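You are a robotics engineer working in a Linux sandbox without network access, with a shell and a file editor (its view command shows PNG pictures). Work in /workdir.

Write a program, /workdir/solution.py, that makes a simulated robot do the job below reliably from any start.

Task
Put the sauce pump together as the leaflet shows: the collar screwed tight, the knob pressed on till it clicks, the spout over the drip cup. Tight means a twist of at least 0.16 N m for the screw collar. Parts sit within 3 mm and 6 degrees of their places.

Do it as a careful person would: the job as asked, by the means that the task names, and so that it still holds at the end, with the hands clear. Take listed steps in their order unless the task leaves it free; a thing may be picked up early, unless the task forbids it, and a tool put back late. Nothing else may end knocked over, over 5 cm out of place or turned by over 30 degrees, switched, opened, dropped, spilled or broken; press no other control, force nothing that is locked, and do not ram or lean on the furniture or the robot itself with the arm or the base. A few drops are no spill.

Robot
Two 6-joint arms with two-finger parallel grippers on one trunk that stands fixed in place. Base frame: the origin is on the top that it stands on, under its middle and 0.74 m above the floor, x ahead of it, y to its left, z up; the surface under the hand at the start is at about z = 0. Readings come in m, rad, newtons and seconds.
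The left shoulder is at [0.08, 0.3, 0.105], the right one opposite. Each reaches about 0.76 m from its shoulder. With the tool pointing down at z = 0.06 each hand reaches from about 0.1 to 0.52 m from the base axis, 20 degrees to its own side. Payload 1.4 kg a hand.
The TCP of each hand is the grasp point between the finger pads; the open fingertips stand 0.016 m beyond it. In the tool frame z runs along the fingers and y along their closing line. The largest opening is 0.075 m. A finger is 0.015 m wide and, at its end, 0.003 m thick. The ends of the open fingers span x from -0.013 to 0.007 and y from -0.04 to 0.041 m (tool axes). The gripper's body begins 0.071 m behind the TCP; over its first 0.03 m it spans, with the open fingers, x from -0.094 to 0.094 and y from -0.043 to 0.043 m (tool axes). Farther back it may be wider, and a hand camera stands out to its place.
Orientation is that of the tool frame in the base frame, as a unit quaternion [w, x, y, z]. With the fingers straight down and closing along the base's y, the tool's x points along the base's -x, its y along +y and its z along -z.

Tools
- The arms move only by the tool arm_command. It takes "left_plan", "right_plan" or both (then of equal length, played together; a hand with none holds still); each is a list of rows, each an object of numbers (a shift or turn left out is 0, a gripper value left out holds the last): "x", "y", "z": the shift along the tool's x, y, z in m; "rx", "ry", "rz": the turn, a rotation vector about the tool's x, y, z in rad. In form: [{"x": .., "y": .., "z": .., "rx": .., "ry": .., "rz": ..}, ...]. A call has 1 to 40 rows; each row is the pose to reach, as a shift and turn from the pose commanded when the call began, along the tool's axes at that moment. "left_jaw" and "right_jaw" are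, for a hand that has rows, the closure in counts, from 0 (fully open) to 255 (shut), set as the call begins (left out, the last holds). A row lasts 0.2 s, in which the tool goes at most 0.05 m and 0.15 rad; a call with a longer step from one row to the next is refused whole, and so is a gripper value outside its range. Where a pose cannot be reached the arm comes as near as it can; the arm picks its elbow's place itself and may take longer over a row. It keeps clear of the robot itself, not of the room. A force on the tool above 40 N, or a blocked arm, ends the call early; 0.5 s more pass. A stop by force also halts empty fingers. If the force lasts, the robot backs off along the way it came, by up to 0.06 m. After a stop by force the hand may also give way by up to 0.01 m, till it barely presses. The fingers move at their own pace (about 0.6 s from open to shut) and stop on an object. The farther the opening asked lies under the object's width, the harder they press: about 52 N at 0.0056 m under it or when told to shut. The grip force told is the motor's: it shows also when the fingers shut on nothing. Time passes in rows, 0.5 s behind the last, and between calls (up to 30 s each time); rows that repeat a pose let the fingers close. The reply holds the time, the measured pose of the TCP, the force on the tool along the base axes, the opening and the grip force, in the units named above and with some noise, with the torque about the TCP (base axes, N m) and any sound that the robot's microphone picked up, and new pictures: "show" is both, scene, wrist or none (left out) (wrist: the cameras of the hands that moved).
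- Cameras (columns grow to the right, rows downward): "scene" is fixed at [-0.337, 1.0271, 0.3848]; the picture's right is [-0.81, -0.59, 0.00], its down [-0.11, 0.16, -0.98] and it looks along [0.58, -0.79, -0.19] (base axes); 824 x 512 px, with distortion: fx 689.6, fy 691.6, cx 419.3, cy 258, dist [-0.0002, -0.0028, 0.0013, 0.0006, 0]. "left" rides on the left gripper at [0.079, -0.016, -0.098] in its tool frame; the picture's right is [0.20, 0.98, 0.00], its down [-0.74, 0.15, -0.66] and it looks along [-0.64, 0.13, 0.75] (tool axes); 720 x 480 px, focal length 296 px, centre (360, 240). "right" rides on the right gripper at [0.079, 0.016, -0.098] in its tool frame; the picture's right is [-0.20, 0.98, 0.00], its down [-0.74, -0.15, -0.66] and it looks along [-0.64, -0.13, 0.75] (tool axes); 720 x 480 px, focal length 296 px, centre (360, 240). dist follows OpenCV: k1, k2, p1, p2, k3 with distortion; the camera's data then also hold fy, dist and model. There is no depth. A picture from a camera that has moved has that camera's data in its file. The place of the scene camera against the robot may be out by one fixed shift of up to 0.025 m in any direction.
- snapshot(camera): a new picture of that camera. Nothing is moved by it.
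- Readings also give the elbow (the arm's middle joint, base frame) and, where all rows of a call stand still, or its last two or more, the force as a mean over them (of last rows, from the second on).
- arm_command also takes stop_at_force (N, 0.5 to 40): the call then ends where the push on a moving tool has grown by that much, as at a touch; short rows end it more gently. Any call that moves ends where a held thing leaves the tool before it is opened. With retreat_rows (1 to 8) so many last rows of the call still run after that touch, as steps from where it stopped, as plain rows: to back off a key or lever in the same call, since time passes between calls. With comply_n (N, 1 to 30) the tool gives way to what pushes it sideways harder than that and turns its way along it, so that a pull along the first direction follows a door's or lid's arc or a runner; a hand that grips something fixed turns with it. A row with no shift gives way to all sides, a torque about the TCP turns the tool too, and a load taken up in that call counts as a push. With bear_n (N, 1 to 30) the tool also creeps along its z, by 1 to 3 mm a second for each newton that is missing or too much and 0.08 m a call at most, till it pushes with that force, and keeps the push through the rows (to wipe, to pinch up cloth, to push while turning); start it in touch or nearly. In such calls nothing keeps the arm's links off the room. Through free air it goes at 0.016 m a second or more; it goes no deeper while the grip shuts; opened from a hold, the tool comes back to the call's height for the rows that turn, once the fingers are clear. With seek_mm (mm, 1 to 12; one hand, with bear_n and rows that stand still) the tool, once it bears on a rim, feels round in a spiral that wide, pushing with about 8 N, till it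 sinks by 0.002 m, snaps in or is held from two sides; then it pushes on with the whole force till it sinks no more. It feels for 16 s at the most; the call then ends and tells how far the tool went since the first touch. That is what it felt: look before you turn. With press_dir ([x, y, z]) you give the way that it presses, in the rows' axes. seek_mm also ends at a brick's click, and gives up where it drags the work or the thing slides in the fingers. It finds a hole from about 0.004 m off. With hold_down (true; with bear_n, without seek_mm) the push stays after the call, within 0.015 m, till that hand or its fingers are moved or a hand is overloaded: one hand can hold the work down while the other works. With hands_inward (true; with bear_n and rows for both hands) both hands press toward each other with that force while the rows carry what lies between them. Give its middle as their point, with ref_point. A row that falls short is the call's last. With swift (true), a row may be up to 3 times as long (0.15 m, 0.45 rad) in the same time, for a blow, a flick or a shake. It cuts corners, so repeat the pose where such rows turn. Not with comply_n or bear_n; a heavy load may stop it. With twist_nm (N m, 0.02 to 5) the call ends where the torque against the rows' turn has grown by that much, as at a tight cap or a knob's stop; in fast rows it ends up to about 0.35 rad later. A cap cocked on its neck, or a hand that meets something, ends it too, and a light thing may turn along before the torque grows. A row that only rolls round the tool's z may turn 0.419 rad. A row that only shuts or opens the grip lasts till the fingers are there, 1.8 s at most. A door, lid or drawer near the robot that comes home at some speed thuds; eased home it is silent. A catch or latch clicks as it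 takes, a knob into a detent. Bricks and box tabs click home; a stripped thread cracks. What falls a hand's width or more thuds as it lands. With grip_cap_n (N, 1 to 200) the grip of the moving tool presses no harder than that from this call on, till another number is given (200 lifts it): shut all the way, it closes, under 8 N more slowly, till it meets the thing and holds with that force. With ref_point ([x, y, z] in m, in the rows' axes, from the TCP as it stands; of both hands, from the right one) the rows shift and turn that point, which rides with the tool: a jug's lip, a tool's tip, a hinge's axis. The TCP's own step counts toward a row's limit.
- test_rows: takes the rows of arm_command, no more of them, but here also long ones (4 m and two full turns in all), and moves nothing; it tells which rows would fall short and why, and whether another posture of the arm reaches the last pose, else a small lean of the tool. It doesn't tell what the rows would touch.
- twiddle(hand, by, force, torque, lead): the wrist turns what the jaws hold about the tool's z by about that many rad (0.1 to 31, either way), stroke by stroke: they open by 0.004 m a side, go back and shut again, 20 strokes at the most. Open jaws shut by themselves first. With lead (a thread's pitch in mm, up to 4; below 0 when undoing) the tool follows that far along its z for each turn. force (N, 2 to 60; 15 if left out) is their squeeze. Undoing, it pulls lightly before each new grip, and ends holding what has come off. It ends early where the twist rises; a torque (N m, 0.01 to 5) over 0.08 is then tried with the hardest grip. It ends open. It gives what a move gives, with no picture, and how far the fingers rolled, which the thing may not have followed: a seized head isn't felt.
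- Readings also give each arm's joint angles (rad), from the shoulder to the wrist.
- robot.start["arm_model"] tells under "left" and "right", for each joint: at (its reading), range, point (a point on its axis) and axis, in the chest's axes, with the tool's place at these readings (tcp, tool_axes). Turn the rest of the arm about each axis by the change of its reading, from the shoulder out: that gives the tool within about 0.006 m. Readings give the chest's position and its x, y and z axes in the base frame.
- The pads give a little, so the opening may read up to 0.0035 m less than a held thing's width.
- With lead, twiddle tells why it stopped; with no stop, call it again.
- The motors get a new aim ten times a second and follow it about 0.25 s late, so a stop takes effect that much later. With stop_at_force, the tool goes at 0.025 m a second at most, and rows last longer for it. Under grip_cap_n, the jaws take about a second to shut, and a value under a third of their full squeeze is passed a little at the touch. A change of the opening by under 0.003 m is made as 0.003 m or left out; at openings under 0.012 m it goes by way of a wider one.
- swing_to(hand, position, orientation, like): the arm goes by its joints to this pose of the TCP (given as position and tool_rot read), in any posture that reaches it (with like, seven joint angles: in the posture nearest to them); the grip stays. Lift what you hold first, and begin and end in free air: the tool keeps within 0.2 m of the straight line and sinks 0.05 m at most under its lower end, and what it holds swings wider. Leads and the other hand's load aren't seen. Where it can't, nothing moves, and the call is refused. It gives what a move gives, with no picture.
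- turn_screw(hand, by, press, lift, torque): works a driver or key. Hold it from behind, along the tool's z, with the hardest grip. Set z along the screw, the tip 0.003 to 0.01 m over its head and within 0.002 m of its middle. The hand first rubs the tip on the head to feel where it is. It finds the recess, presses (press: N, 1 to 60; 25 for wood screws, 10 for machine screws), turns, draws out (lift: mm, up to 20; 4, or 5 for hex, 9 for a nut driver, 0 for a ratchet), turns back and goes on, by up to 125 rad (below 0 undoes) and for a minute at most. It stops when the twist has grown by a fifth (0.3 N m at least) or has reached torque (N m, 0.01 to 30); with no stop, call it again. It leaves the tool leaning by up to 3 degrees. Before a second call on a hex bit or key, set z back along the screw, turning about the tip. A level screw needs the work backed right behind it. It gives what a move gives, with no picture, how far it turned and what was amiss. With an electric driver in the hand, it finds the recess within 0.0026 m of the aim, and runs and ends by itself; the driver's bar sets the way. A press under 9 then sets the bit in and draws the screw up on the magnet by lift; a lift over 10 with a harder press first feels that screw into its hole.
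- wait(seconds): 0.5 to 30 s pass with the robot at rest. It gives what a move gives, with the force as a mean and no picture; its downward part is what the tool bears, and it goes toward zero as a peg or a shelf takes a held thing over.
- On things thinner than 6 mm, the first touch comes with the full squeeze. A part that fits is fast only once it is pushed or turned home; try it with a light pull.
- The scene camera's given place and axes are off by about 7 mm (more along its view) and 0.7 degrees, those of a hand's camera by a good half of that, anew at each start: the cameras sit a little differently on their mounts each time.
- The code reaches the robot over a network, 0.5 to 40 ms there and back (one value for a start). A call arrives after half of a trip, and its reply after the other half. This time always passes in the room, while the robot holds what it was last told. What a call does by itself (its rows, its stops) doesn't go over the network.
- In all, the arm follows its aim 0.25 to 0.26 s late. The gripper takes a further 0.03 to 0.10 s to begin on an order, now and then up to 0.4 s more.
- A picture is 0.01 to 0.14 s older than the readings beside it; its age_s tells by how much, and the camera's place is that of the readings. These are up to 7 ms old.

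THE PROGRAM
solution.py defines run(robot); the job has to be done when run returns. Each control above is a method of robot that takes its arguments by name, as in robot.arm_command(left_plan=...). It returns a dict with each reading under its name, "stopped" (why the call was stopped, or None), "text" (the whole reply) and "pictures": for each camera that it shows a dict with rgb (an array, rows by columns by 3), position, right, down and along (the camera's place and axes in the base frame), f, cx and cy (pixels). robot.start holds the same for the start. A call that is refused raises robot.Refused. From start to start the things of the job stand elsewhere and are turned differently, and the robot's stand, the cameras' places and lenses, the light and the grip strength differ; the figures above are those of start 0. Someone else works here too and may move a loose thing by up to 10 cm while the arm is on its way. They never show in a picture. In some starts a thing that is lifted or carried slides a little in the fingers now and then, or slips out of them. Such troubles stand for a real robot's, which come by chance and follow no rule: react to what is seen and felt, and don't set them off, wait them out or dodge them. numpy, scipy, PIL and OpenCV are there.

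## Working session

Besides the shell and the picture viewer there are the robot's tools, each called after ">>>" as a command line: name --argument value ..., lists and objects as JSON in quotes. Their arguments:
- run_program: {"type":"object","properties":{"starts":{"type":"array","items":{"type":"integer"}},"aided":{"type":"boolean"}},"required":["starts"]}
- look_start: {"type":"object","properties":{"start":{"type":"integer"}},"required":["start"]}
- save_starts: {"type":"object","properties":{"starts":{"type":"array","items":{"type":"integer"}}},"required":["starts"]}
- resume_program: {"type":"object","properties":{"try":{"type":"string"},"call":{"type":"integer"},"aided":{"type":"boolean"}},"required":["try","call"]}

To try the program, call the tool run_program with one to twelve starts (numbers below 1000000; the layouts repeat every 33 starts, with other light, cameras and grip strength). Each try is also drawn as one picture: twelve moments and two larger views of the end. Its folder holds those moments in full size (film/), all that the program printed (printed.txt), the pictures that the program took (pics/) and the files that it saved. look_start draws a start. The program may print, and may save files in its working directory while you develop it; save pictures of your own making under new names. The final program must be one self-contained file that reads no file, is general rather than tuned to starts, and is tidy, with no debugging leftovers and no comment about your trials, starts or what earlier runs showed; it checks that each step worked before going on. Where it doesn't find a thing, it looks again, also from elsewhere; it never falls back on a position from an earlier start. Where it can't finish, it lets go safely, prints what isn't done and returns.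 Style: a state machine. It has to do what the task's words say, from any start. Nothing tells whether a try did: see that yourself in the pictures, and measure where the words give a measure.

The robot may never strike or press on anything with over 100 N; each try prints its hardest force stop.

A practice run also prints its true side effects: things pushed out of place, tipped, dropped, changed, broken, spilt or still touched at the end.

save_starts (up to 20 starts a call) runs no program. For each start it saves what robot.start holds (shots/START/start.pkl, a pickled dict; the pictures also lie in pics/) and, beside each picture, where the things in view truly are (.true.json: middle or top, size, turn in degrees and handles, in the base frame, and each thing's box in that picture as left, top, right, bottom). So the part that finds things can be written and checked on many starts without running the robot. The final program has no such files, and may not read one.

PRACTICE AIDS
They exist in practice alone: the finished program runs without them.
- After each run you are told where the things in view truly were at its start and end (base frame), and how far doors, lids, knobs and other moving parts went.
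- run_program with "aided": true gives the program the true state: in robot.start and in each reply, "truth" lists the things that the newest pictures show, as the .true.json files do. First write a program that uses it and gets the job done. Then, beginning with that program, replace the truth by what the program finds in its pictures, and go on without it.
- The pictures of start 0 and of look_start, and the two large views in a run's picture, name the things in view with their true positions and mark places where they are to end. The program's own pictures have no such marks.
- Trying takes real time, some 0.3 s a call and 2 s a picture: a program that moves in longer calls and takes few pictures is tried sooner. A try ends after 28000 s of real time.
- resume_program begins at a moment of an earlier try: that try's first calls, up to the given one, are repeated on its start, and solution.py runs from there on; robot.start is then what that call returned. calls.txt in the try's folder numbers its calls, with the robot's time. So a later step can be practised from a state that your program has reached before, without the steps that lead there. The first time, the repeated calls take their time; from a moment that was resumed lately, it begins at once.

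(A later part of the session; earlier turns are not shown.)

```bash
cd /workdir/dev; cat src/k_job.py
```

```text
# ---------------------------------------------------------------------------
# The job: a state machine. Each state is a method that returns the next one.
# ---------------------------------------------------------------------------

SURVEYS = [
    [(0, 0.25, 0.27, 28, 0), (-25, 0.25, 0.27, 28, 0), (-50, 0.25, 0.27, 28, 0), (-74, 0.24, 0.27, 28, 0),
     (-80, 0.3, 0.23, 22, -105), (-72, 0.22, 0.225, 18, -80), (-50, 0.22, 0.225, 18, -55),
     (-45, 0.28, 0.23, 22, 70), (-35, 0.33, 0.25, 30, 35, 12), (-28, 0.22, 0.225, 18, -85),
     (0, 0.22, 0.225, 18, -110), (-3, 0.28, 0.23, 22, -78), (-3, 0.22, 0.225, 18, -45)],
    [(18, 0.22, 0.225, 18, -80), (40, 0.22, 0.225, 18, -80), (65, 0.22, 0.225, 18, -80), (70, 0.23, 0.27, 28, 0),
     (45, 0.23, 0.27, 28, 0), (20, 0.25, 0.27, 28, 0), (-12, 0.3, 0.25, 28, -25), (-38, 0.3, 0.25, 28, -30),
     (-62, 0.3, 0.25, 28, -25), (-85, 0.27, 0.25, 28, -50), (-65, 0.28, 0.225, 20, 50), (-20, 0.25, 0.225, 20, 95),
     (5, 0.26, 0.225, 20, 60)],
]
FEELERS = [(0, 0, 0), (0, 0, 0), (1, 0, 0), (-1, 0, 0), (0, 1, 2), (0, -1, -2), (2, 0, -2), (-2, 0, 2)]
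STEEPEST = {"collar": 25 * DEG, "knob": 33 * DEG}
TIGHT = 0.26
MOST_TURNS = 6
TRIES = 14


class Job:
    def __init__(self, robot):
        self.hands = Hands(robot)
        self.belief, self.driver, self.room = self.hands.belief, self.hands.driver, self.hands.room
        self.bodies, self.planner = self.belief.bodies, Planner(self.belief, self.room)
        self.steps, self.faults, self.surveys, self.pictures = list(STEPS), [], 0, []
        self.plan = self.goal = self.free_force = None
        self.start_step()

    step = property(lambda self: self.steps[0])
    part = property(lambda self: self.bodies[self.step.name])
    arm = property(lambda self: self.plan.arm)

    def start_step(self):
        self.tries, self.misfits, self.fastenings, self.failed_plans = 0, 0, 0, []
        self.placed, self.twists, self.turned = False, [0.1], 0.0

    def run(self):
        rescues = {self.approach: self.back_away, self.grasp: self.back_away, self.lift: self.take_up,
                   self.carry: self.take_up, self.insert: self.take_up, self.take_up: self.take_up,
                   self.screw: self.release, self.regrip: self.release, self.press: self.release,
                   self.release: self.release, self.check: self.back_away, self.back_away: self.back_away,
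                   self.inspect: self.finish, self.give_up: self.finish, self.finish: None}
        state = self.begin
        while state is not None:
            print(f"{self.driver.reply['clock']:.0f} #{self.driver.robot.n} {state.__name__}")  # dbg
            try:
                state = state()
            except (Trouble, np.linalg.LinAlgError) as trouble:
                print(f"Trouble in '{state.__name__}'" + (f" with the {self.step.name}" if self.steps else ""), trouble, sep=": ")
                state = rescues.get(state, self.survey)
                self.tries += 3 if state == self.survey else 1
                if self.tries >= TRIES and state not in (None, self.finish):
                    state = self.give_up

    # Finding things

    def begin(self):
        for arm in self.belief.arms.values():
            self.hands.rise(arm)
        return self.survey

    def survey(self):
        """Look over the table, and find in the pictures what is not yet found."""
        for arm in self.belief.arms.values():
            for bearing, *entry in SURVEYS[self.surveys % len(SURVEYS)] if self.belief.held(arm) is None else ():
                q = ring_posture(arm, bearing + self.surveys // len(SURVEYS) * 7 % 22, *entry)
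                if self.hands.clear(arm, q[None], arm.opening, 0.015)[0]:
                    with contextlib.suppress(NoWay):
                        self.hands.travel(arm, q)
                        self.hands.look(arm)
                        self.pictures.append(self.hands.picture)
        if not self.surveys:
            self.belief.calibrate(self.pictures)
        self.surveys, self.pictures = self.surveys + 1, self.pictures[-40:]
        for body in self.hands.missing():
            body.pose = None
        search, base = Search(self.belief, self.pictures), self.bodies["base"]
        for body in self.bodies.values():
            if body.pose is None:
                search.find(body, *((base.world()[:2, 3], 0.55) if base.known() else (np.zeros(2), 1.0)))
        self.room.open_up()
        print("  missing", [body.name for body in self.bodies.values() if not body.known()])  # dbg
        return self.survey if self.surveys == 1 and len(self.belief.known()) < len(self.bodies) else self.resume

    def find_again(self):
        """Look for a thing that seems to have left its place, first round that place."""
        body, self.pictures, seen = self.hands.missing()[0], [], []
        place = middle_of(body) * [1, 1, 0]
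        for fits in self.hands.look_round(place + 0.02 * EZ, 0.12, 6, body):
            self.pictures.append(self.hands.picture)
            seen.append(fits[body].good)
            if seen == [True, True]:
                return self.resume
        body.pose = None
        if not Search(self.belief, self.pictures).find(body, place[:2], 0.16):
            return self.survey
        print("  found", body.name, (middle_of(body) - place) / MM, body.world()[:3, 2])  # dbg
        self.room.open_up()
        return self.resume

    def resume(self):
        if self.hands.missing():
            return self.find_again
        if not (self.part.known() and self.bodies["base"].known()):
            raise Trouble("it is not found" if self.bodies["base"].known() else "the base is not found")
        return self.carry if isinstance(self.part.carrier, Arm) else self.choose

    # Taking a part

    def choose(self):
        """Pick the hand and the grip for the next part."""
        plans = self.planner.fastenings(self.step) if self.placed else self.planner.plans(self.step)
        self.pictures, self.misfits, self.hands.wariness = [], 0, WARINESS
        if not plans:
            raise Trouble("no hand can bring it in")
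        self.plan = min(plans, key=lambda plan: plan.cost + sum(map(plan.like, self.failed_plans)))
        print(f"  {self.step.name} {self.arm.side} cost {self.plan.cost:.1f} tilt {np.arccos(-self.grip()[2, 2]) / DEG:.0f} relay {self.plan.relay is not None}")  # dbg
        return self.approach

    def grip(self):
        return self.part.world() @ self.plan.twin @ self.plan.grip

    def standoff(self):
        return self.grip() @ pose(-STANDOFF * EZ)

    def lifted(self, tool):
        return shifted(tool, (self.step.rest if self.placed else self.planner.rise(self.step, self.part.world())) * EZ)

    def approach(self):
        """Look at the part from close by, then bring the open fingers before it."""
        arm, part, planned = self.arm, self.part, self.grip()
        self.hands.make_way(arm, self.standoff())
        top = moved(part.world(), np.concatenate(part.shape.hulls))[:, 2].max()
        self.hands.come_near(arm, self.standoff(), self.grip()[:3, 2], spare(self.plan.width), part, top + 0.035)
        self.hands.watch(arm, part)
        if np.linalg.norm(step_between(planned, self.grip())[3:]) > 9 * DEG:
            raise Trouble("it is turned otherwise than it seemed")
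        self.hands.align(arm, self.standoff, self.grip()[:3, 2], part, 1.3 * MM)
        if not self.driver.allows(arm, arm.joints_for(np.array([self.grip(), self.lifted(self.grip())]))):
            raise Trouble("the robot would not take it in this way")
        return self.grasp

    def grasp(self):
        """Bring the fingers round the part and shut them."""
        arm, part = self.arm, self.part
        self.hands.slide(arm, self.grip(), speed=0.05)
        for _ in range(3):
            self.hands.look(arm)
            miss = step_between(arm.world(), self.grip())
            print("   at grip", miss[:3] / MM, miss[3:] / DEG, self.hands.last)  # dbg
            if np.abs(miss[:3]).max() < 1.5 * MM:
                break
            self.hands.slide(arm, self.grip())
        self.driver.stay(arm, 3, opening=0.0, grip_cap_n=self.step.squeeze)
        print(f"   opening {arm.opening / MM:.1f} of {self.plan.width / MM:.1f}", self.driver.reply[f"{arm.side}_grasp_force"])  # dbg
        if not -5 * MM < arm.opening - self.plan.width < 2.5 * MM:
            raise Trouble("the fingers did not shut on it")
        self.belief.hand_over(part, arm)
        self.belief.centre(part, (self.plan.twin @ self.plan.grip)[:3, 3])
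        if self.placed:
            self.goal = Goal(self.bodies[self.step.carrier], self.step.seat, self.plan.twin)
            return self.fastening()
        self.goal = None
        return self.lift

    def lift(self):
        self.hands.slide(self.arm, self.lifted(self.arm.world()), speed=0.05)
        self.hands.watch(self.arm, self.part)
        print("   held", step_between(inverse(self.plan.twin @ self.plan.grip), self.part.pose) / np.repeat([MM, DEG], 3), self.hands.last)  # dbg
        return self.carry

    # Putting it in

    def tool_for(self, height):
        return self.goal.place(height) @ inverse(self.part.pose)

    def hover(self):
        return self.tool_for(self.goal.gates[0] + HOVER)

    def height(self):
        return self.goal.height(self.part)

    def carry(self):
        """Bring the part over its seat or, if that does not work from this grip, over a place to put it down."""
        arm, part = self.arm, self.part
        for put_down in (False, True):
            if put_down or self.misfits == 2:
                self.plan.relay = self.planner.spot(arm, self.step, self.plan)
            goals = self.planner.goals(arm, self.step, self.plan)
            for self.goal in (goals[2 * self.misfits:] + goals)[:4]:
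                with contextlib.suppress(NoWay):
                    self.hands.make_way(arm, self.hover())
                    self.hands.come_near(arm, self.hover(), -EZ, None, self.goal.carrier or part)
                    self.hands.watch(arm, self.goal.carrier or part)
                    return self.insert
        self.goal = None
        raise Trouble("no way to its place")

    def lower(self, height, speed, straight=False):
        """Move the part to some height. Tells how hard it then bears on something."""
        arm = self.arm
        tool = shifted(arm.world(), (height - self.height()) * EZ) if straight else self.tool_for(height)
        try:
            self.hands.slide(arm, tool, NO_WRENCH, speed, stop_at_force=15)
        except Stopped as stop:
            print("   ", stop)  # dbg
            return np.inf
        place, home = self.part.world(), self.goal.place(self.height())
        print(f"   to {height / MM:.1f}: {self.height() / MM:.1f}", (place - home)[:2, 3] / MM, turn_vector(place[:3, :3] @ home[:3, :3].T) / DEG, f"{self.driver.force(arm)[2] - self.free_force:.1f} N")  # dbg
        return np.inf if np.linalg.norm((place - home)[:2, 3]) > 4.5 * MM else self.driver.force(arm)[2] - self.free_force

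    def sink(self, height, speed):
        """Lower the part in short steps until it is under some height or is borne. Tells whether it is far enough."""
        lowest, stalls = self.goal.floor - (15 * MM if self.goal.bears else MM), 0
        while self.height() > height and stalls < 2:
            before = self.height()
            force = self.lower(max(before - 4 * MM, lowest), speed, straight=True)
            stalls = 2 if force > 11 else (stalls + 1 + (force > 4.5)) * (before - self.height() < 1.2 * MM)
        return self.height() < max(height, self.goal.floor + 2.8 * MM)

    def descend(self):
        """Bring the part slowly through each narrow opening under it. Tells whether it has come all the way."""
        arm, goal = self.arm, self.goal
        for gate in goal.gates[goal.gates < self.height()]:
            if gate == goal.gates[0]:
                self.hands.align(arm, self.hover, -EZ, self.part, 0.6 * MM)
                self.free_force = self.driver.force(arm)[2]
            elif self.lower(gate + 6 * MM, 0.015) > 11:
                return False
            else:
                self.hands.look(arm)
                self.lower(gate + 4 * MM, 0.008)
            self.lower(max(gate + 1.5 * MM, goal.floor), 0.005, straight=True)
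            if not self.sink(max(gate - 2 * MM, goal.floor + MM), 0.003):
                return False
            self.hands.look(arm)
            print(f"   seen {self.height() / MM:.1f}", self.hands.last)  # dbg
            if gate == goal.gates[0] and gate > goal.floor + 14 * MM and not self.sink(gate - 8 * MM, 0.006):
                return False
        if self.height() > goal.floor + 8 * MM and self.lower(goal.floor + 4 * MM, 0.012) > 11:
            return False
        return self.sink(goal.floor + (-12 * MM if goal.bears else MM), 0.005)

    def insert(self):
        """Lower the part until it is borne or may be let go. Where it bears too early, try a little aside."""
        arm, goal, self.driver.heard = self.arm, self.goal, ""
        sight = about(EZ, np.arctan2(*(self.part.world() - arm.camera_at(arm.joints()))[1::-1, 3]))
        for along, across, askew in FEELERS:
            goal.aside, goal.askew = sight @ [along, across, 0] * 0.9 * MM, askew * DEG
            if self.descend() or goal.carrier is None:
                self.placed = self.plan.relay is None and self.step.rest > 0
                upright_enough = self.placed and arm.world()[2, 2] < -np.cos(STEEPEST[self.step.name])
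                return self.fastening() if upright_enough else self.release
            self.lower(goal.gates[goal.gates > self.height() - 8 * MM].min(initial=goal.gates[0]) + 9 * MM, 0.02, True)
            self.jolted()
        self.misfits += 1
        raise Trouble("it does not go in")

    def fastening(self):
        return self.screw if self.step.name == "collar" else self.press

    def bear(self, tool, force, speed):
        """Go to a tool pose at whatever height the part allows, and push the part down with some force."""
        arm = self.arm
        self.hands.slide(arm, shifted(tool, (arm.world() - tool)[2, 3] * EZ), push(-force * EZ, self.part.world()[:3, 3]), speed)

    def screw(self):
        """One stroke clockwise, in short turns after each of which the twist is read."""
        arm, part = self.arm, self.part
        end, other_end = self.planner.sweep(arm, part, spare(self.plan.width))
        start, axis, angle, wound = arm.world(), part.world(), 0.0, 0.0
        while not self.part.fast and angle > end:
            idle = min(np.percentile(self.twists, 30), 0.2)
            short = min(3 * DEG if self.twists[-1] > idle + 0.07 else 10 * DEG, angle - end)
            angle, self.turned = angle - short, self.turned + short
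            self.bear(spun(start, axis, angle), 5, 0.08)
            self.twists.append(self.driver.twist(arm))
            wound += short * (self.twists[-1] > idle + 0.15)
            self.part.fast = min(self.twists[-2:]) > idle + TIGHT or self.twists[-1] > idle + 1.4 * TIGHT or wound > 45 * DEG
        self.bear(arm.world(), 0, 0.05)
        self.hands.look(arm)
        print(f"   {self.turned / DEG:.0f} deg, z {self.height() / MM:.1f}", np.array(self.twists[-int(-angle / (7 * DEG)) - 4:]), self.hands.last)  # dbg
        if self.part.fast and self.height() > 3.5 * MM:
            self.part.fast = False
            for angle in np.arange(angle, other_end, 20 * DEG):
                self.bear(spun(start, axis, angle), 3, 0.08)
            raise Trouble("it has jammed on its thread")
        if self.turned > MOST_TURNS * 2 * np.pi:
            self.turned = 0.0
            raise Trouble("its thread does not take")
        return self.release if self.part.fast else self.regrip

    def regrip(self):
        """Let go of the collar and turn the hand back round it."""
        arm, part = self.arm, self.part
        self.let_go(upright(0, 0, self.height(), yaw_of(inverse(self.goal.home()) @ part.world())), 1.0)
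        back = self.planner.sweep(arm, part, arm.opening)[1]
        self.driver.follow(arm, arm.joints_for(spun(arm.world(), part.world(), np.linspace(0, back, 12)[1:])), 0.8)
        self.plan.twin = upright(0, 0, 0, back) @ self.plan.twin
        return self.grasp

    def press(self):
        """Push the knob down ever harder until it clicks, then ease off."""
        arm, start, force = self.arm, self.arm.world(), 2
        while not self.clicked() and force < 34:
            before = self.height()
            self.bear(start, force, 0.02)
            place, home = self.part.world(), self.goal.place(self.height())  # dbg
            print(f"   press {force} z {self.height() / MM:.1f}", (place - home)[:2, 3] / MM, turn_vector(place[:3, :3] @ home[:3, :3].T) / DEG, self.driver.force(arm), self.driver.heard)  # dbg
            force += 2 * (before - self.height() < 0.6 * MM)
        for force in np.arange(force - 4, 0, -4):
            self.bear(start, force, 0.02)
        self.hands.slide(arm, shifted(start, -self.step.rest * self.clicked() * EZ), NO_WRENCH, 0.015)
        return self.release

    def clicked(self):
        return any(sound in self.driver.heard for sound in ("snap", "click"))

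    def jolted(self):
        """What is put together has been touched, and may have moved."""
        self.belief.loosen(self.bodies["base"], spread([0.7, 0.7, 0.02], [0.02, 0.02, 0.4]))
        for step in STEPS[:len(STEPS) - len(self.steps)]:
            self.belief.jolted(self.bodies[step.name], step.seat, step.play)

    def let_go(self, over_seat, vagueness=0.0):
        """Open the fingers; the part is then taken to be on its seat, or so far over it."""
        self.hands.slide(self.arm, self.arm.world(), NO_WRENCH)
        self.hands.open(self.arm, self.plan.width)
        self.jolted()
        self.belief.put(self.part, self.goal.carrier, self.goal.seat @ over_seat,
                        self.step.play + spread([0, 0, vagueness], 0))

    def release(self):
        self.part.fast = self.part.fast or (self.placed and self.part.name == "knob" and self.clicked())
        if self.part.carrier is self.arm:
            loose = self.placed and not self.part.fast
            self.let_go(pose(self.height() * loose * EZ), 1.0 * loose)
        self.hands.back_out(self.arm)
        return self.check

    # Checking

    def off_seat(self, body, seat):
        """Whether a part is farther from its seat than its play explains."""
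        miss = np.abs(step_between(seat, body.pose))
        return (miss > np.r_[[3.5 * MM] * 3, [6 * DEG] * 2, 6 * DEG if body.kind.period else np.inf]).any()

    def seen_on_seat(self):
        """Whether the part shows on its seat; the ball and the spring show only down the barrel."""
        part = self.part
        seen = self.hands.look(self.arm, part)[part].good
        print("   seated", step_between(self.goal.seat, part.pose) / np.repeat([MM, DEG], 3), self.hands.last, self.driver.heard)  # dbg
        if part.name in ("ball", "spring") and not seen:
            shares = self.hands.colours_in(self.bodies["barrel"])
            print("   peek", shares and {k: round(float(v), 2) for k, v in shares.items()}, self.hands.last)  # dbg
            return shares is None or (shares["red"] > 0.05 if part.name == "ball" else shares["grey"] + shares["pale"] > 0.01)
        return seen or self.part.fast or any(fits[part].quality > 0.15 and fits[part].count > 30
                                        for fits in self.hands.look_round(middle_of(part), 0.03, 4, part))

    def check(self):
        """See that the part is where it was to go."""
        part, goal = self.part, self.goal
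        if self.plan.relay is not None:
            self.hands.watch(self.arm, part)
            return self.choose
        if not self.seen_on_seat():
            self.lose()
            raise Trouble("it is not on its seat")
        loose = self.placed and not self.part.fast
        if not self.part.fast and self.off_seat(part, shifted(goal.seat, loose * np.clip(self.height(), 0, self.step.rest) * EZ)):
            self.placed = False
            raise Trouble("it does not sit right")
        self.fastenings += loose
        if not loose or self.fastenings > 3:
            print(f"The {part.name} is on, but it does not get fast." if loose else f"The {part.name} is in place.")
            self.faults += [part.name] * loose
            self.steps.pop(0)
            self.start_step()
        if self.steps and self.step.name == STOP: return None  # dbg
        return self.resume if self.steps else self.inspect

    def inspect(self):
        """A last look at the whole pump."""
        bodies = [self.bodies[step.name] for step in STEPS]
        for _ in self.hands.look_round(middle_of(self.bodies["lid"]), 0.08, 3):
            print("   ", self.hands.last)  # dbg
        for step, body in zip(STEPS, bodies):
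            print("   ", body.name, step_between(step.seat, body.pose) / np.repeat([MM, DEG], 3))  # dbg
            if body.misses >= 2 or self.off_seat(body, step.seat):
                print(f"The {body.name} no longer sits right.")
                self.faults.append(body.name)
        return self.finish

    # Getting out of trouble

    def lose(self):
        """The part has fallen, and may lie on its side."""
        self.belief.hand_over(self.part, None)
        self.part.misses, self.part.may_lie, self.placed = 2, True, False

    def back_away(self):
        """Take the empty hand away from the part, which is then tried in another way."""
        if self.arm.opening < spare(self.plan.width) - 4 * MM:
            self.hands.open(self.arm, self.plan.width)
        self.hands.back_out(self.arm)
        self.failed_plans.append(self.plan)
        return self.resume

    def take_up(self):
        """Lift the part clear and see how it lies in the fingers; if it has left them, look for it."""
        arm = self.arm
        self.driver.stay(arm, 2)
        if arm.opening < EMPTY:
            self.lose()
            return self.back_away
        over_goal = self.goal is not None and np.linalg.norm((self.part.world() - self.goal.place(0))[:2, 3]) < 0.03
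        self.hands.shift(arm, (0.03 + (max(self.goal.gates[0] - self.height(), 0) if over_goal else 0)) * EZ)
        if over_goal:
            self.jolted()
        self.driver.pin(arm)
        self.hands.examine(arm)
        return self.resume

    def give_up(self):
        """Put down what a hand holds, on whatever is under it."""
        if self.steps and isinstance(self.part.carrier, Arm):
            with contextlib.suppress(Trouble):
                down = moved(self.part.world(), np.concatenate(self.part.shape.hulls))[:, 2].min()
                self.hands.shift(self.arm, -down * EZ, 0.02, wrench=NO_WRENCH, stop_at_force=10)
            self.hands.open(self.arm, self.plan.width)
            self.belief.hand_over(self.part, None)
            self.hands.back_out(self.arm)
        return self.finish

    def finish(self):
        """Say how far the job has got, and take the hands away."""
        undone = self.faults + [step.name for step in self.steps]
        print("Not done: " + ", ".join(undone) if undone else "The pump is put together.")
        for arm in self.belief.arms.values():
            self.hands.park(arm)
        return None


def run(robot):
    Job(robot).run()
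```

```bash
cd /workdir/dev; cat src/e_belief.py
```

```text
# ---------------------------------------------------------------------------
# Belief: one Kalman filter over the errors of both arms and the poses of all things.
# ---------------------------------------------------------------------------

OFFSETS, PLAY, MOUNT, FOOT = (slice(k, k + 6) for k in (0, 6, 12, 18))
STATES = 24 * len(SIDES) + 6 * len(KINDS)
PLAY_SPREAD = np.array([2.2, 1.6, 2.2, 2.2, 2.0, 2.0]) * 1e-3
ERROR_SPREAD = np.r_[np.array([0.6, 0.6, 0.7, 2.5, 2, 2.5]) * DEG, PLAY_SPREAD, np.array([2.4, 2, 4.5]) * MM,
                     [0.33 * DEG] * 3, np.array([15, 5, 4]) * MM, np.array([0.25, 0.4, 0.01]) * DEG]
SAG = np.r_[np.array([0, 0.45, 0.65]) * DEG, np.zeros(17), 1.5 * MM, 0, -DEG, 0]
TURNS = 30
CLOSE = 0.2
DRIFT_PER_RADIAN = np.array([0.6, 0.8, 0.8, 1.6, 1.6, 1.2]) * 1e-3


def spread(shift, turn_degrees):
    """The covariance of a step, from its spreads in millimetres and degrees."""
    return np.diag(np.r_[np.broadcast_to(shift, 3) * MM, np.broadcast_to(turn_degrees, 3) * DEG] ** 2)


def carried(place, doubt):
    """A doubt given along a carrier's axes, along those of a thing at some place on it."""
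    matrix = adjoint(inverse(place))
    return matrix @ doubt @ matrix.T


def tool_reading(reply, side):
    w, x, y, z = reply[f"{side}_tool_rot"]
    return pose(reply[f"{side}_position"], Rotation.from_quat([x, y, z, w]).as_matrix())


class Arm:
    """An arm's readings, and the errors that part them from where it truly is."""

    def __init__(self, side, first, start):
        self.side, self.chain, self.states = side, Chain(side), np.arange(first, first + 24)
        self.error, self.palm = SAG.copy(), palm_shape(SIDES[side])
        self.offsets = self.error[OFFSETS]
        self.mount = inverse(tool_reading(start, side)) @ camera_pose(start["pictures"][side])
        self.read(start)
        self.aim, self.aim_known, self.sag, self.sides = self.reading, False, np.zeros(6), np.zeros(6)

    def read(self, reply):
        self.reading = self.chain.joints(tool_reading(reply, self.side))
        self.opening = reply[f"{self.side}_opening"]

    def foot(self):
        return nudged(pose(self.chain.root), self.error[FOOT]) @ pose(-self.chain.root)

    def true_mount(self):
        return nudged(self.mount, self.error[MOUNT])

    def tool_at(self, q):
        return self.foot() @ self.chain.forward(q)

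    def camera_at(self, q):
        return self.tool_at(q) @ self.true_mount()

    def joints_for(self, tool):
        return self.chain.joints(inverse(self.foot()) @ tool)

    def room(self, q):
        """How far the joint that is nearest to its end is from it, both truly and as read."""
        return np.minimum(joint_room(q), joint_room(q - self.offsets))

    def ease(self, q):
        """The room that postures leave to the joints' ends, to the stretched elbow and to the wrist's dead points."""
        others = np.minimum((q[..., 2] - 0.6) / 2.5, 1.3 - np.abs(q[..., 4] - np.pi / 2))
        return np.minimum(self.room(q), np.nan_to_num(others))

    def joints(self):
        return self.reading + self.offsets + self.error[PLAY]

    def world(self):
        return self.tool_at(self.joints())

    def twist(self, q=None, camera=False):
        """How the states move the tool or the camera."""
        q = self.joints() if q is None else q
        matrix = np.zeros((6, STATES))
        matrix[:, self.states[OFFSETS]] = matrix[:, self.states[PLAY]] = adjoint(self.foot()) @ self.chain.twists(q)
        matrix[:, self.states[FOOT]] = adjoint(self.foot() @ pose(self.chain.root))
        if camera:
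            matrix[:, self.states[MOUNT]] = adjoint(self.camera_at(q))
        return matrix

    def pieces(self, opening):
        """The hand's shapes and their poses in the tool frame."""
        return [(self.palm, np.eye(4))] + [(shape, pose(sign * opening / 2 * EY)) for sign, shape in FINGERS.items()]


class Body:
    """A thing and its pose on what carries it: the table (None), another thing or a hand."""

    def __init__(self, name, shape, states=(), kind=None):
        self.name, self.shape, self.states, self.kind = name, shape, np.array(states, int), kind
        self.carrier = self.pose = self.detail = None
        self.misses, self.turn_votes, self.may_lie, self.fast = 0, 0.0, name == "spring", False

    def world(self):
        return self.pose if self.carrier is None else self.carrier.world() @ self.pose

    def twist(self):
        matrix = np.zeros((6, STATES)) if self.carrier is None else self.carrier.twist()
        matrix[:, self.states] = adjoint(self.world())[:, :len(self.states)]
        return matrix

    def known(self):
        return self.pose is not None and (not isinstance(self.carrier, Body) or self.carrier.known())

    def rests(self):
        return self.kind.rests[:None if self.may_lie else 1]

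    def root(self):
        return self.carrier.root() if isinstance(self.carrier, Body) else self

    def rests_on(self, other):
        return self.carrier is other or (isinstance(self.carrier, Body) and self.carrier.rests_on(other))


def middle_of(body):
    return moved(body.world(), body.shape.middle[None])[0]


class Edges:
    """The visible edge points of a shape in a picture, and how a step of the shape moves them."""

    def __init__(self, picture, camera, shape, place, screens, spacing=2.5):
        relative = inverse(camera) @ place
        points, there = shape.outline(inverse(relative)[:3, 3])
        local = moved(relative, points)
        pixels = picture.project(local)
        keep = np.flatnonzero(there & (local[:, 2] > 0.04) & picture.inside(pixels, 5))
        cells = (pixels[keep] / spacing).astype(int) @ [1, 1000] + 1000000 * shape.runs[keep].astype(int)
        keep = keep[np.unique(cells, return_index=True)[1]]
        if shape is not picture.arm.palm:
            keep = keep[picture.hand[pixels[keep, 1].astype(int), pixels[keep, 0].astype(int)] != 1]
        material = np.zeros(len(keep))
        for other, where in [(shape, place)] + screens:
            back = inverse(where)
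            targets, eye = moved(back @ place, points[keep]), (back @ camera)[:3, 3]
            ways = unit(targets - eye)
            near = np.linalg.norm(np.cross(other.middle - eye, ways), axis=1) < other.reach
            if near.any():
                material[near] += other.material(targets[near], eye)
        keep = keep[material < shape.slacks[keep]]
        local, tangents = local[keep], shape.tangents[keep] @ relative[:3, :3].T
        flat = local[:, :2] / local[:, 2:]
        self.pixels, self.count = pixels[keep], len(keep)
        self.normals = unit((tangents[:, :2] - flat * tangents[:, 2:])[:, ::-1] * [1, -1])
        pull = np.c_[self.normals, -(self.normals * flat).sum(1)] * picture.focal / local[:, 2:] @ relative[:3, :3]
        self.jacobian = np.c_[pull, np.cross(points[keep], pull)]

    def weights(self):
        """Edges that lie too near to another to be told apart count little."""
        apart = self.pixels[:, None] - self.pixels
        across = np.abs((apart * self.normals[:, None]).sum(2))
        beside = (across > 0.5) & (across < 2.5) & ((apart ** 2).sum(2) < 10)
        return np.where((beside & (np.abs(self.normals @ self.normals.T) > 0.9)).any(1), 0.15, 1.0)


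class Fit:
    """A shape fitted to one picture, within a given doubt of where it was thought to be."""

    def __init__(self, picture, camera, shape, place, screens, doubt):
        self.step, self.count, self.quality = np.zeros(6), 0, 0.0
        self.information, self.pull = np.zeros((6, 6)), np.zeros(6)
        root = np.linalg.cholesky(doubt + spread(0.01, 0.01))
        for attempt in range(3):
            start = self.step
            edges = Edges(picture, camera, shape, nudged(place, start), screens)
            if edges.count < 8:
                self.count = 0
                return
            vague = np.percentile(np.linalg.norm(edges.jacobian @ root, axis=1), 80) if attempt == 0 else 0.0
            offsets, beliefs = picture.peaks(edges.pixels, edges.normals, int(np.clip(3 * vague + 3, 6, 26)))
            offsets = offsets + (edges.jacobian @ start)[:, None]
            if vague > 0.9:
                self.step = self.search(edges.jacobian, offsets, beliefs, root, vague)
            self.settle(edges, offsets, beliefs, root)
            if np.abs(edges.jacobian @ (self.step - start)).mean() < 1.2:
                break

    @staticmethod
    def search(jacobian, offsets, beliefs, root, vague):
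        """The step that lays most points on edges, by sampling ever more narrowly."""
        some = slice(None, None, len(jacobian) // 110 + 1)
        moves, offsets, beliefs = (np.float32(a[some]) for a in (jacobian @ root, offsets, beliefs))
        random, mean, width = np.random.default_rng(0), np.zeros(6), 1.2 * np.eye(6)
        for tolerance in np.geomspace(np.clip(vague, 2.5, 5), 1.8, 3 if vague < 2.5 else 6):
            tries = np.float32(mean + random.normal(size=(260, 6)) @ width.T)
            misses = (offsets - (tries @ moves.T)[..., None]) / np.float32(tolerance)
            scores = (beliefs * np.maximum(1 - misses ** 2, 0)).max(2).sum(1) - 0.8 * (tries ** 2).sum(1)
            best = tries[np.argsort(-scores)[:16]]
            mean, width = best[:8].mean(0), np.linalg.cholesky(1.3 * np.cov(best.T) + 1e-3 * np.eye(6))
        return root @ mean

    def settle(self, edges, offsets, beliefs, root):
        jacobian, weights, prior = edges.jacobian, edges.weights(), np.linalg.inv(root @ root.T)
        for width in (1.3, 1.3, 1.0, 1.0, 0.8, 0.8, 0.7):
            misses = offsets - (jacobian @ self.step)[:, None]
            shares = beliefs * np.exp(-0.5 * (misses / width) ** 2)
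            total = shares.sum(1) + 1e-9
            weighted = jacobian.T * (weights * total / (total + 0.15))
            self.information, self.pull = weighted @ jacobian, weighted @ ((shares * offsets).sum(1) / total)
            self.step = np.linalg.solve(self.information + prior, self.pull)
        hits = [(beliefs * np.exp(-0.5 * ((misses + aside) / 0.9) ** 2)).max(1) @ weights / weights.sum()
                for aside in (0, -4.5, -2.8, 2.8, 4.5)]
        self.count, self.quality = weights.sum(), hits[0] - np.mean(hits[1:])


class Belief:
    def __init__(self, start):
        self.arms = {side: Arm(side, 24 * k, start) for k, side in enumerate(SIDES)}
        self.bodies = {name: Body(name, kind.shape, 48 + 6 * k + np.arange(6), kind)
                       for k, (name, kind) in enumerate(KINDS.items())}
        self.covariance = np.diag(np.r_[ERROR_SPREAD, ERROR_SPREAD, np.zeros(STATES - 48)] ** 2)
        for arm in self.arms.values():
            at_tool, as_read = adjoint(inverse(arm.world())) @ arm.twist(), np.diag([(4 * MM) ** -2] * 3 + [0] * 3)
            miss = step_between(arm.world(), arm.chain.forward(arm.reading))
            self.fuse(at_tool, as_read, as_read @ miss, np.zeros((6, 6)))

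    def known(self):
        return [body for body in self.bodies.values() if body.known()]

    def other(self, arm):
        return next(each for each in self.arms.values() if each is not arm)

    def held(self, arm):
        return next((body for body in self.known() if body.carrier is arm), None)

    def saved(self):
        return (self.covariance.copy(), [arm.error.copy() for arm in self.arms.values()],
                [(body.carrier, body.pose) for body in self.bodies.values()])

    def restore(self, saved):
        self.covariance = saved[0].copy()
        for arm, error in zip(self.arms.values(), saved[1]):
            arm.error[:] = error
        for body, (carrier, place) in zip(self.bodies.values(), saved[2]):
            body.carrier, body.pose = carrier, place

    def reset(self, states, covariance):
        self.covariance[states], self.covariance[:, states] = 0, 0
        self.covariance[np.ix_(states, states)] = covariance

    def put(self, body, carrier, place, doubt):
        """Say anew where a thing is on its carrier."""
        body.carrier, body.pose, body.detail, body.misses, body.turn_votes = carrier, place, None, 0, 0.0
        self.reset(body.states, doubt)

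    def loosen(self, body, doubt):
        self.covariance[np.ix_(body.states, body.states)] += doubt

    def hand_over(self, body, carrier):
        """A thing stays where it is, but from now on it rides on another carrier."""
        change, place = np.eye(STATES), body.world()
        change[body.states] = self.doubt(body, 0 if carrier is None else carrier.twist())[0]
        body.carrier, body.pose = carrier, place if carrier is None else inverse(carrier.world()) @ place
        self.covariance = change @ self.covariance @ change.T

    def centre(self, body, point):
        """The fingers have shut on a thing: a point of it has come to lie midway between them."""
        across = body.pose[1, :3]
        self.loosen(body, carried(body.pose, spread([0.5, 2.5, 0.2], [1.0, 1.5, 0.7])))
        row = np.r_[across, np.cross(point, across)] / (0.25 * MM)
        self.fuse(np.eye(STATES)[body.states], np.outer(row, row),
                  -row * moved(body.pose, point[None])[0, 1] / (0.25 * MM), np.zeros((6, 6)))

    def fade(self, states, kept, doubt):
        self.covariance[states] *= kept
        self.covariance[:, states] *= kept
        self.covariance[np.ix_(states, states)] += (1 - kept ** 2) * doubt

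    def jolted(self, body, seat, play, kept=0.7):
        """A seated part may have moved within its play."""
        body.pose = nudged(seat, kept * step_between(seat, body.pose))
        self.fade(body.states, kept, play)

    def stirred(self, arm, travel=0.0, kept=0.0):
        """An arm has moved: its joints lie anew in their play, and it bends a little differently."""
        arm.error[PLAY] *= kept
        self.fade(arm.states[PLAY], kept, np.diag(PLAY_SPREAD ** 2))
        self.covariance[arm.states[OFFSETS], arm.states[OFFSETS]] += DRIFT_PER_RADIAN ** 2 * travel

    def shift(self, step):
        for arm in self.arms.values():
            arm.error += step[arm.states]
        for body in self.known():
            body.pose = nudged(body.pose, step[body.states])

    def fuse(self, matrix, information, pull, noise):
        """Take in what was measured of matrix @ states, given in information form."""
        reach = self.covariance @ matrix.T
        gain = reach @ np.linalg.inv(np.eye(6) + information @ (matrix @ reach + noise))
        self.shift(gain @ pull)
        self.covariance -= gain @ information @ reach.T
        self.covariance = (self.covariance + self.covariance.T) / 2

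    def doubt(self, body, other_twist):
        """The covariance of a thing's pose against something else, along the thing's own axes."""
        matrix = adjoint(inverse(body.world())) @ (body.twist() - other_twist)
        return matrix, matrix @ self.covariance @ matrix.T

    def screens(self, picture, tool, without):
        """All that may hide a thing in this picture."""
        return ([(body.shape, body.world()) for body in self.known() if body is not without]
                + [(shape, tool @ place) for shape, place in picture.arm.pieces(picture.opening)])

    def fit(self, picture, body, leeway=None):
        """Fit one thing to a picture of the arm's present posture, and learn from it if it is there.

        Leeway is a further doubt, which is granted where the thing fits much better for it.
        """
        arm = picture.arm
        camera, place = arm.camera_at(arm.joints()), body.world()
        matrix, doubt = self.doubt(body, arm.twist(camera=True))
        sight = body.shape.middle - (inverse(place) @ camera)[:3, 3]
        detailed = body.detail is not None and np.linalg.norm(sight) < CLOSE
        roughness = body.kind.roughness if body.kind and not detailed else 0.3
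        noise = spread(roughness, 0.1 + roughness / 4 + 15 * detailed * EZ)
        noise[:3, :3] += 0.004 ** 2 * np.outer(sight, sight)
        scene = picture, camera, body.detail if detailed else body.shape, place, self.screens(picture, arm.world(), body)
        fit, granted, enough = Fit(*scene, doubt + noise), 0.0, 0.1 if detailed else good_quality(body.name)
        if leeway is not None:
            other = Fit(*scene, doubt + noise + leeway)
            surprise = other.step @ np.linalg.solve(doubt + noise, other.step)
            if other.count >= 20 and other.quality > 1.25 * fit.quality + 0.05 and (surprise > 16 or fit.quality < enough):
                fit, granted = other, leeway
        fit.good = fit.count >= 12 and fit.quality > enough
        body.misses = 0 if fit.good else body.misses + (fit.count > 50 and fit.quality < 0.07)
        if fit.good:
            self.loosen(body, granted)
            self.fuse(matrix, fit.information, fit.pull, noise)
        return fit

    def find_turn(self, picture, body):
        """Find at which turn about its axis a thing's mark has best fitted the pictures. Tells whether that is news."""
        arm, yaws = picture.arm, np.arange(TURNS) / TURNS * (body.kind.period or 2 * np.pi)
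        camera, screens, votes = arm.camera_at(arm.joints()), self.screens(picture, arm.world(), body), np.zeros(TURNS)
        if not body.kind.period and np.linalg.norm(middle_of(body) - camera[:3, 3]) > CLOSE:
            return False
        for k, yaw in enumerate(yaws):
            edges = Edges(picture, camera, body.kind.mark, body.world() @ upright(0, 0, 0, yaw), screens, 1.5)
            if edges.count >= 3:
                offsets, beliefs = picture.peaks(edges.pixels, edges.normals, 3)
                votes[k] = ((beliefs * np.exp(-0.5 * (offsets / 1.2) ** 2)).max(1) - 0.15).sum()
        body.turn_votes = votes = 0.7 * body.turn_votes + votes
        best, detail = votes.argmax(), body.detail
        if votes[best] < 3:
            return False
        if not body.kind.period:
            body.detail = coil_shape(yaws[best])
            return body.detail is not detail
        if votes[best] < 1.3 * votes[[-1, 0, 1]].max() + 1:
            return False
        spin, change = upright(0, 0, 0, wrapped(yaws[best], body.kind.period)), np.eye(STATES)
        change[np.ix_(body.states, body.states)] = adjoint(inverse(spin))
        body.pose, body.turn_votes = body.pose @ spin, np.roll(votes, -best)
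        self.covariance = change @ self.covariance @ change.T
        self.loosen(body, spread(0, [0, 0, 3]))
        return True

    def review(self, picture, body):
        """Fit a thing to a picture that was taken earlier, from another posture."""
        arm, reading = picture.arm, picture.arm.reading
        self.stirred(arm, 0.05)
        arm.reading = picture.reading
        fit = self.fit(picture, body)
        arm.reading = reading
        self.stirred(arm)
        return fit

    def observe_fingers(self, picture):
        """The wide open fingers show how the camera sits on the hand."""
        fingers = Body("fingers", picture.arm.palm)
        fingers.carrier, fingers.pose = picture.arm, np.eye(4)
        return self.fit(picture, fingers)

    def calibrate(self, pictures):
        """Find the arms' errors from the spots that pairs of pictures have in common."""
        features, pairs = [picture.features() for picture in pictures], []
        for i, j in itertools.combinations(range(len(pictures)), 2):
            (rays_i, looks_i), (rays_j, looks_j) = features[i], features[j]
            if min(len(rays_i), len(rays_j)) < 8 or pictures[i].camera()[:3, 2] @ pictures[j].camera()[:3, 2] < 0.4:
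                continue
            alike = looks_i @ looks_j.T
            partners, rows = alike.argmax(1), np.arange(len(alike))
            second, first = np.partition(alike, -2, axis=1)[:, -2:].T
            sure = (alike.argmax(0)[partners] == rows) & (first > 0.9) & (1 - first < 0.6 * (1 - second))
            if sure.sum() >= 8:
                pairs.append((i, j, rays_i[sure], rays_j[partners[sure]]))
        prior, total = np.linalg.inv(self.covariance[:48, :48]), np.zeros(48)
        for width in (25, 25, 12, 12, 6, 6, 3, 3, 1.5, 1.5, 1, 1):
            cameras = [picture.camera() for picture in pictures]
            twists = [p.arm.twist(p.reading + p.arm.offsets, camera=True)[:, :48] for p in pictures]
            information, pull = prior.copy(), -prior @ total
            for i, j, rays_i, rays_j in pairs:
                a, b = rays_i @ cameras[i][:3, :3].T, rays_j @ cameras[j][:3, :3].T
                line = cameras[j][:3, 3] - cameras[i][:3, 3]
                normal, both = np.cross(line, a), np.cross(a, b)
                scale = pictures[i].focal / np.sqrt((normal ** 2 + np.cross(line, b) ** 2).sum(1) + 1e-5)
                misses = (normal * b).sum(1) * scale
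                jacobian = np.c_[both, np.cross(cameras[j][:3, 3], both) + np.cross(b, normal)] * scale[:, None]
                weighted = jacobian.T / (1 + (misses / width) ** 2) ** 2 / width ** 2
                plays = np.c_[twists[i][:, pictures[i].arm.states[PLAY]], twists[j][:, pictures[j].arm.states[PLAY]]]
                damping = np.linalg.inv(np.eye(6) + weighted @ jacobian @ (plays * 6e-5 @ plays.T))
                matrix = twists[j] - twists[i]
                matrix[:, [*range(6, 12), *range(30, 36)]] = 0
                information += matrix.T @ damping @ weighted @ jacobian @ matrix
                pull -= matrix.T @ damping @ weighted @ misses
            step = np.linalg.solve(information, pull)
            total += step
            self.shift(np.r_[step, np.zeros(STATES - 48)])
        self.covariance[:48, :48] = np.linalg.inv(prior + (information - prior) / 3)


def good_quality(name):
    return {"spring": 0.17, "base": 0.2, "spout": 0.2, "plunger": 0.22, "barrel": 0.22}.get(name, 0.25)
```

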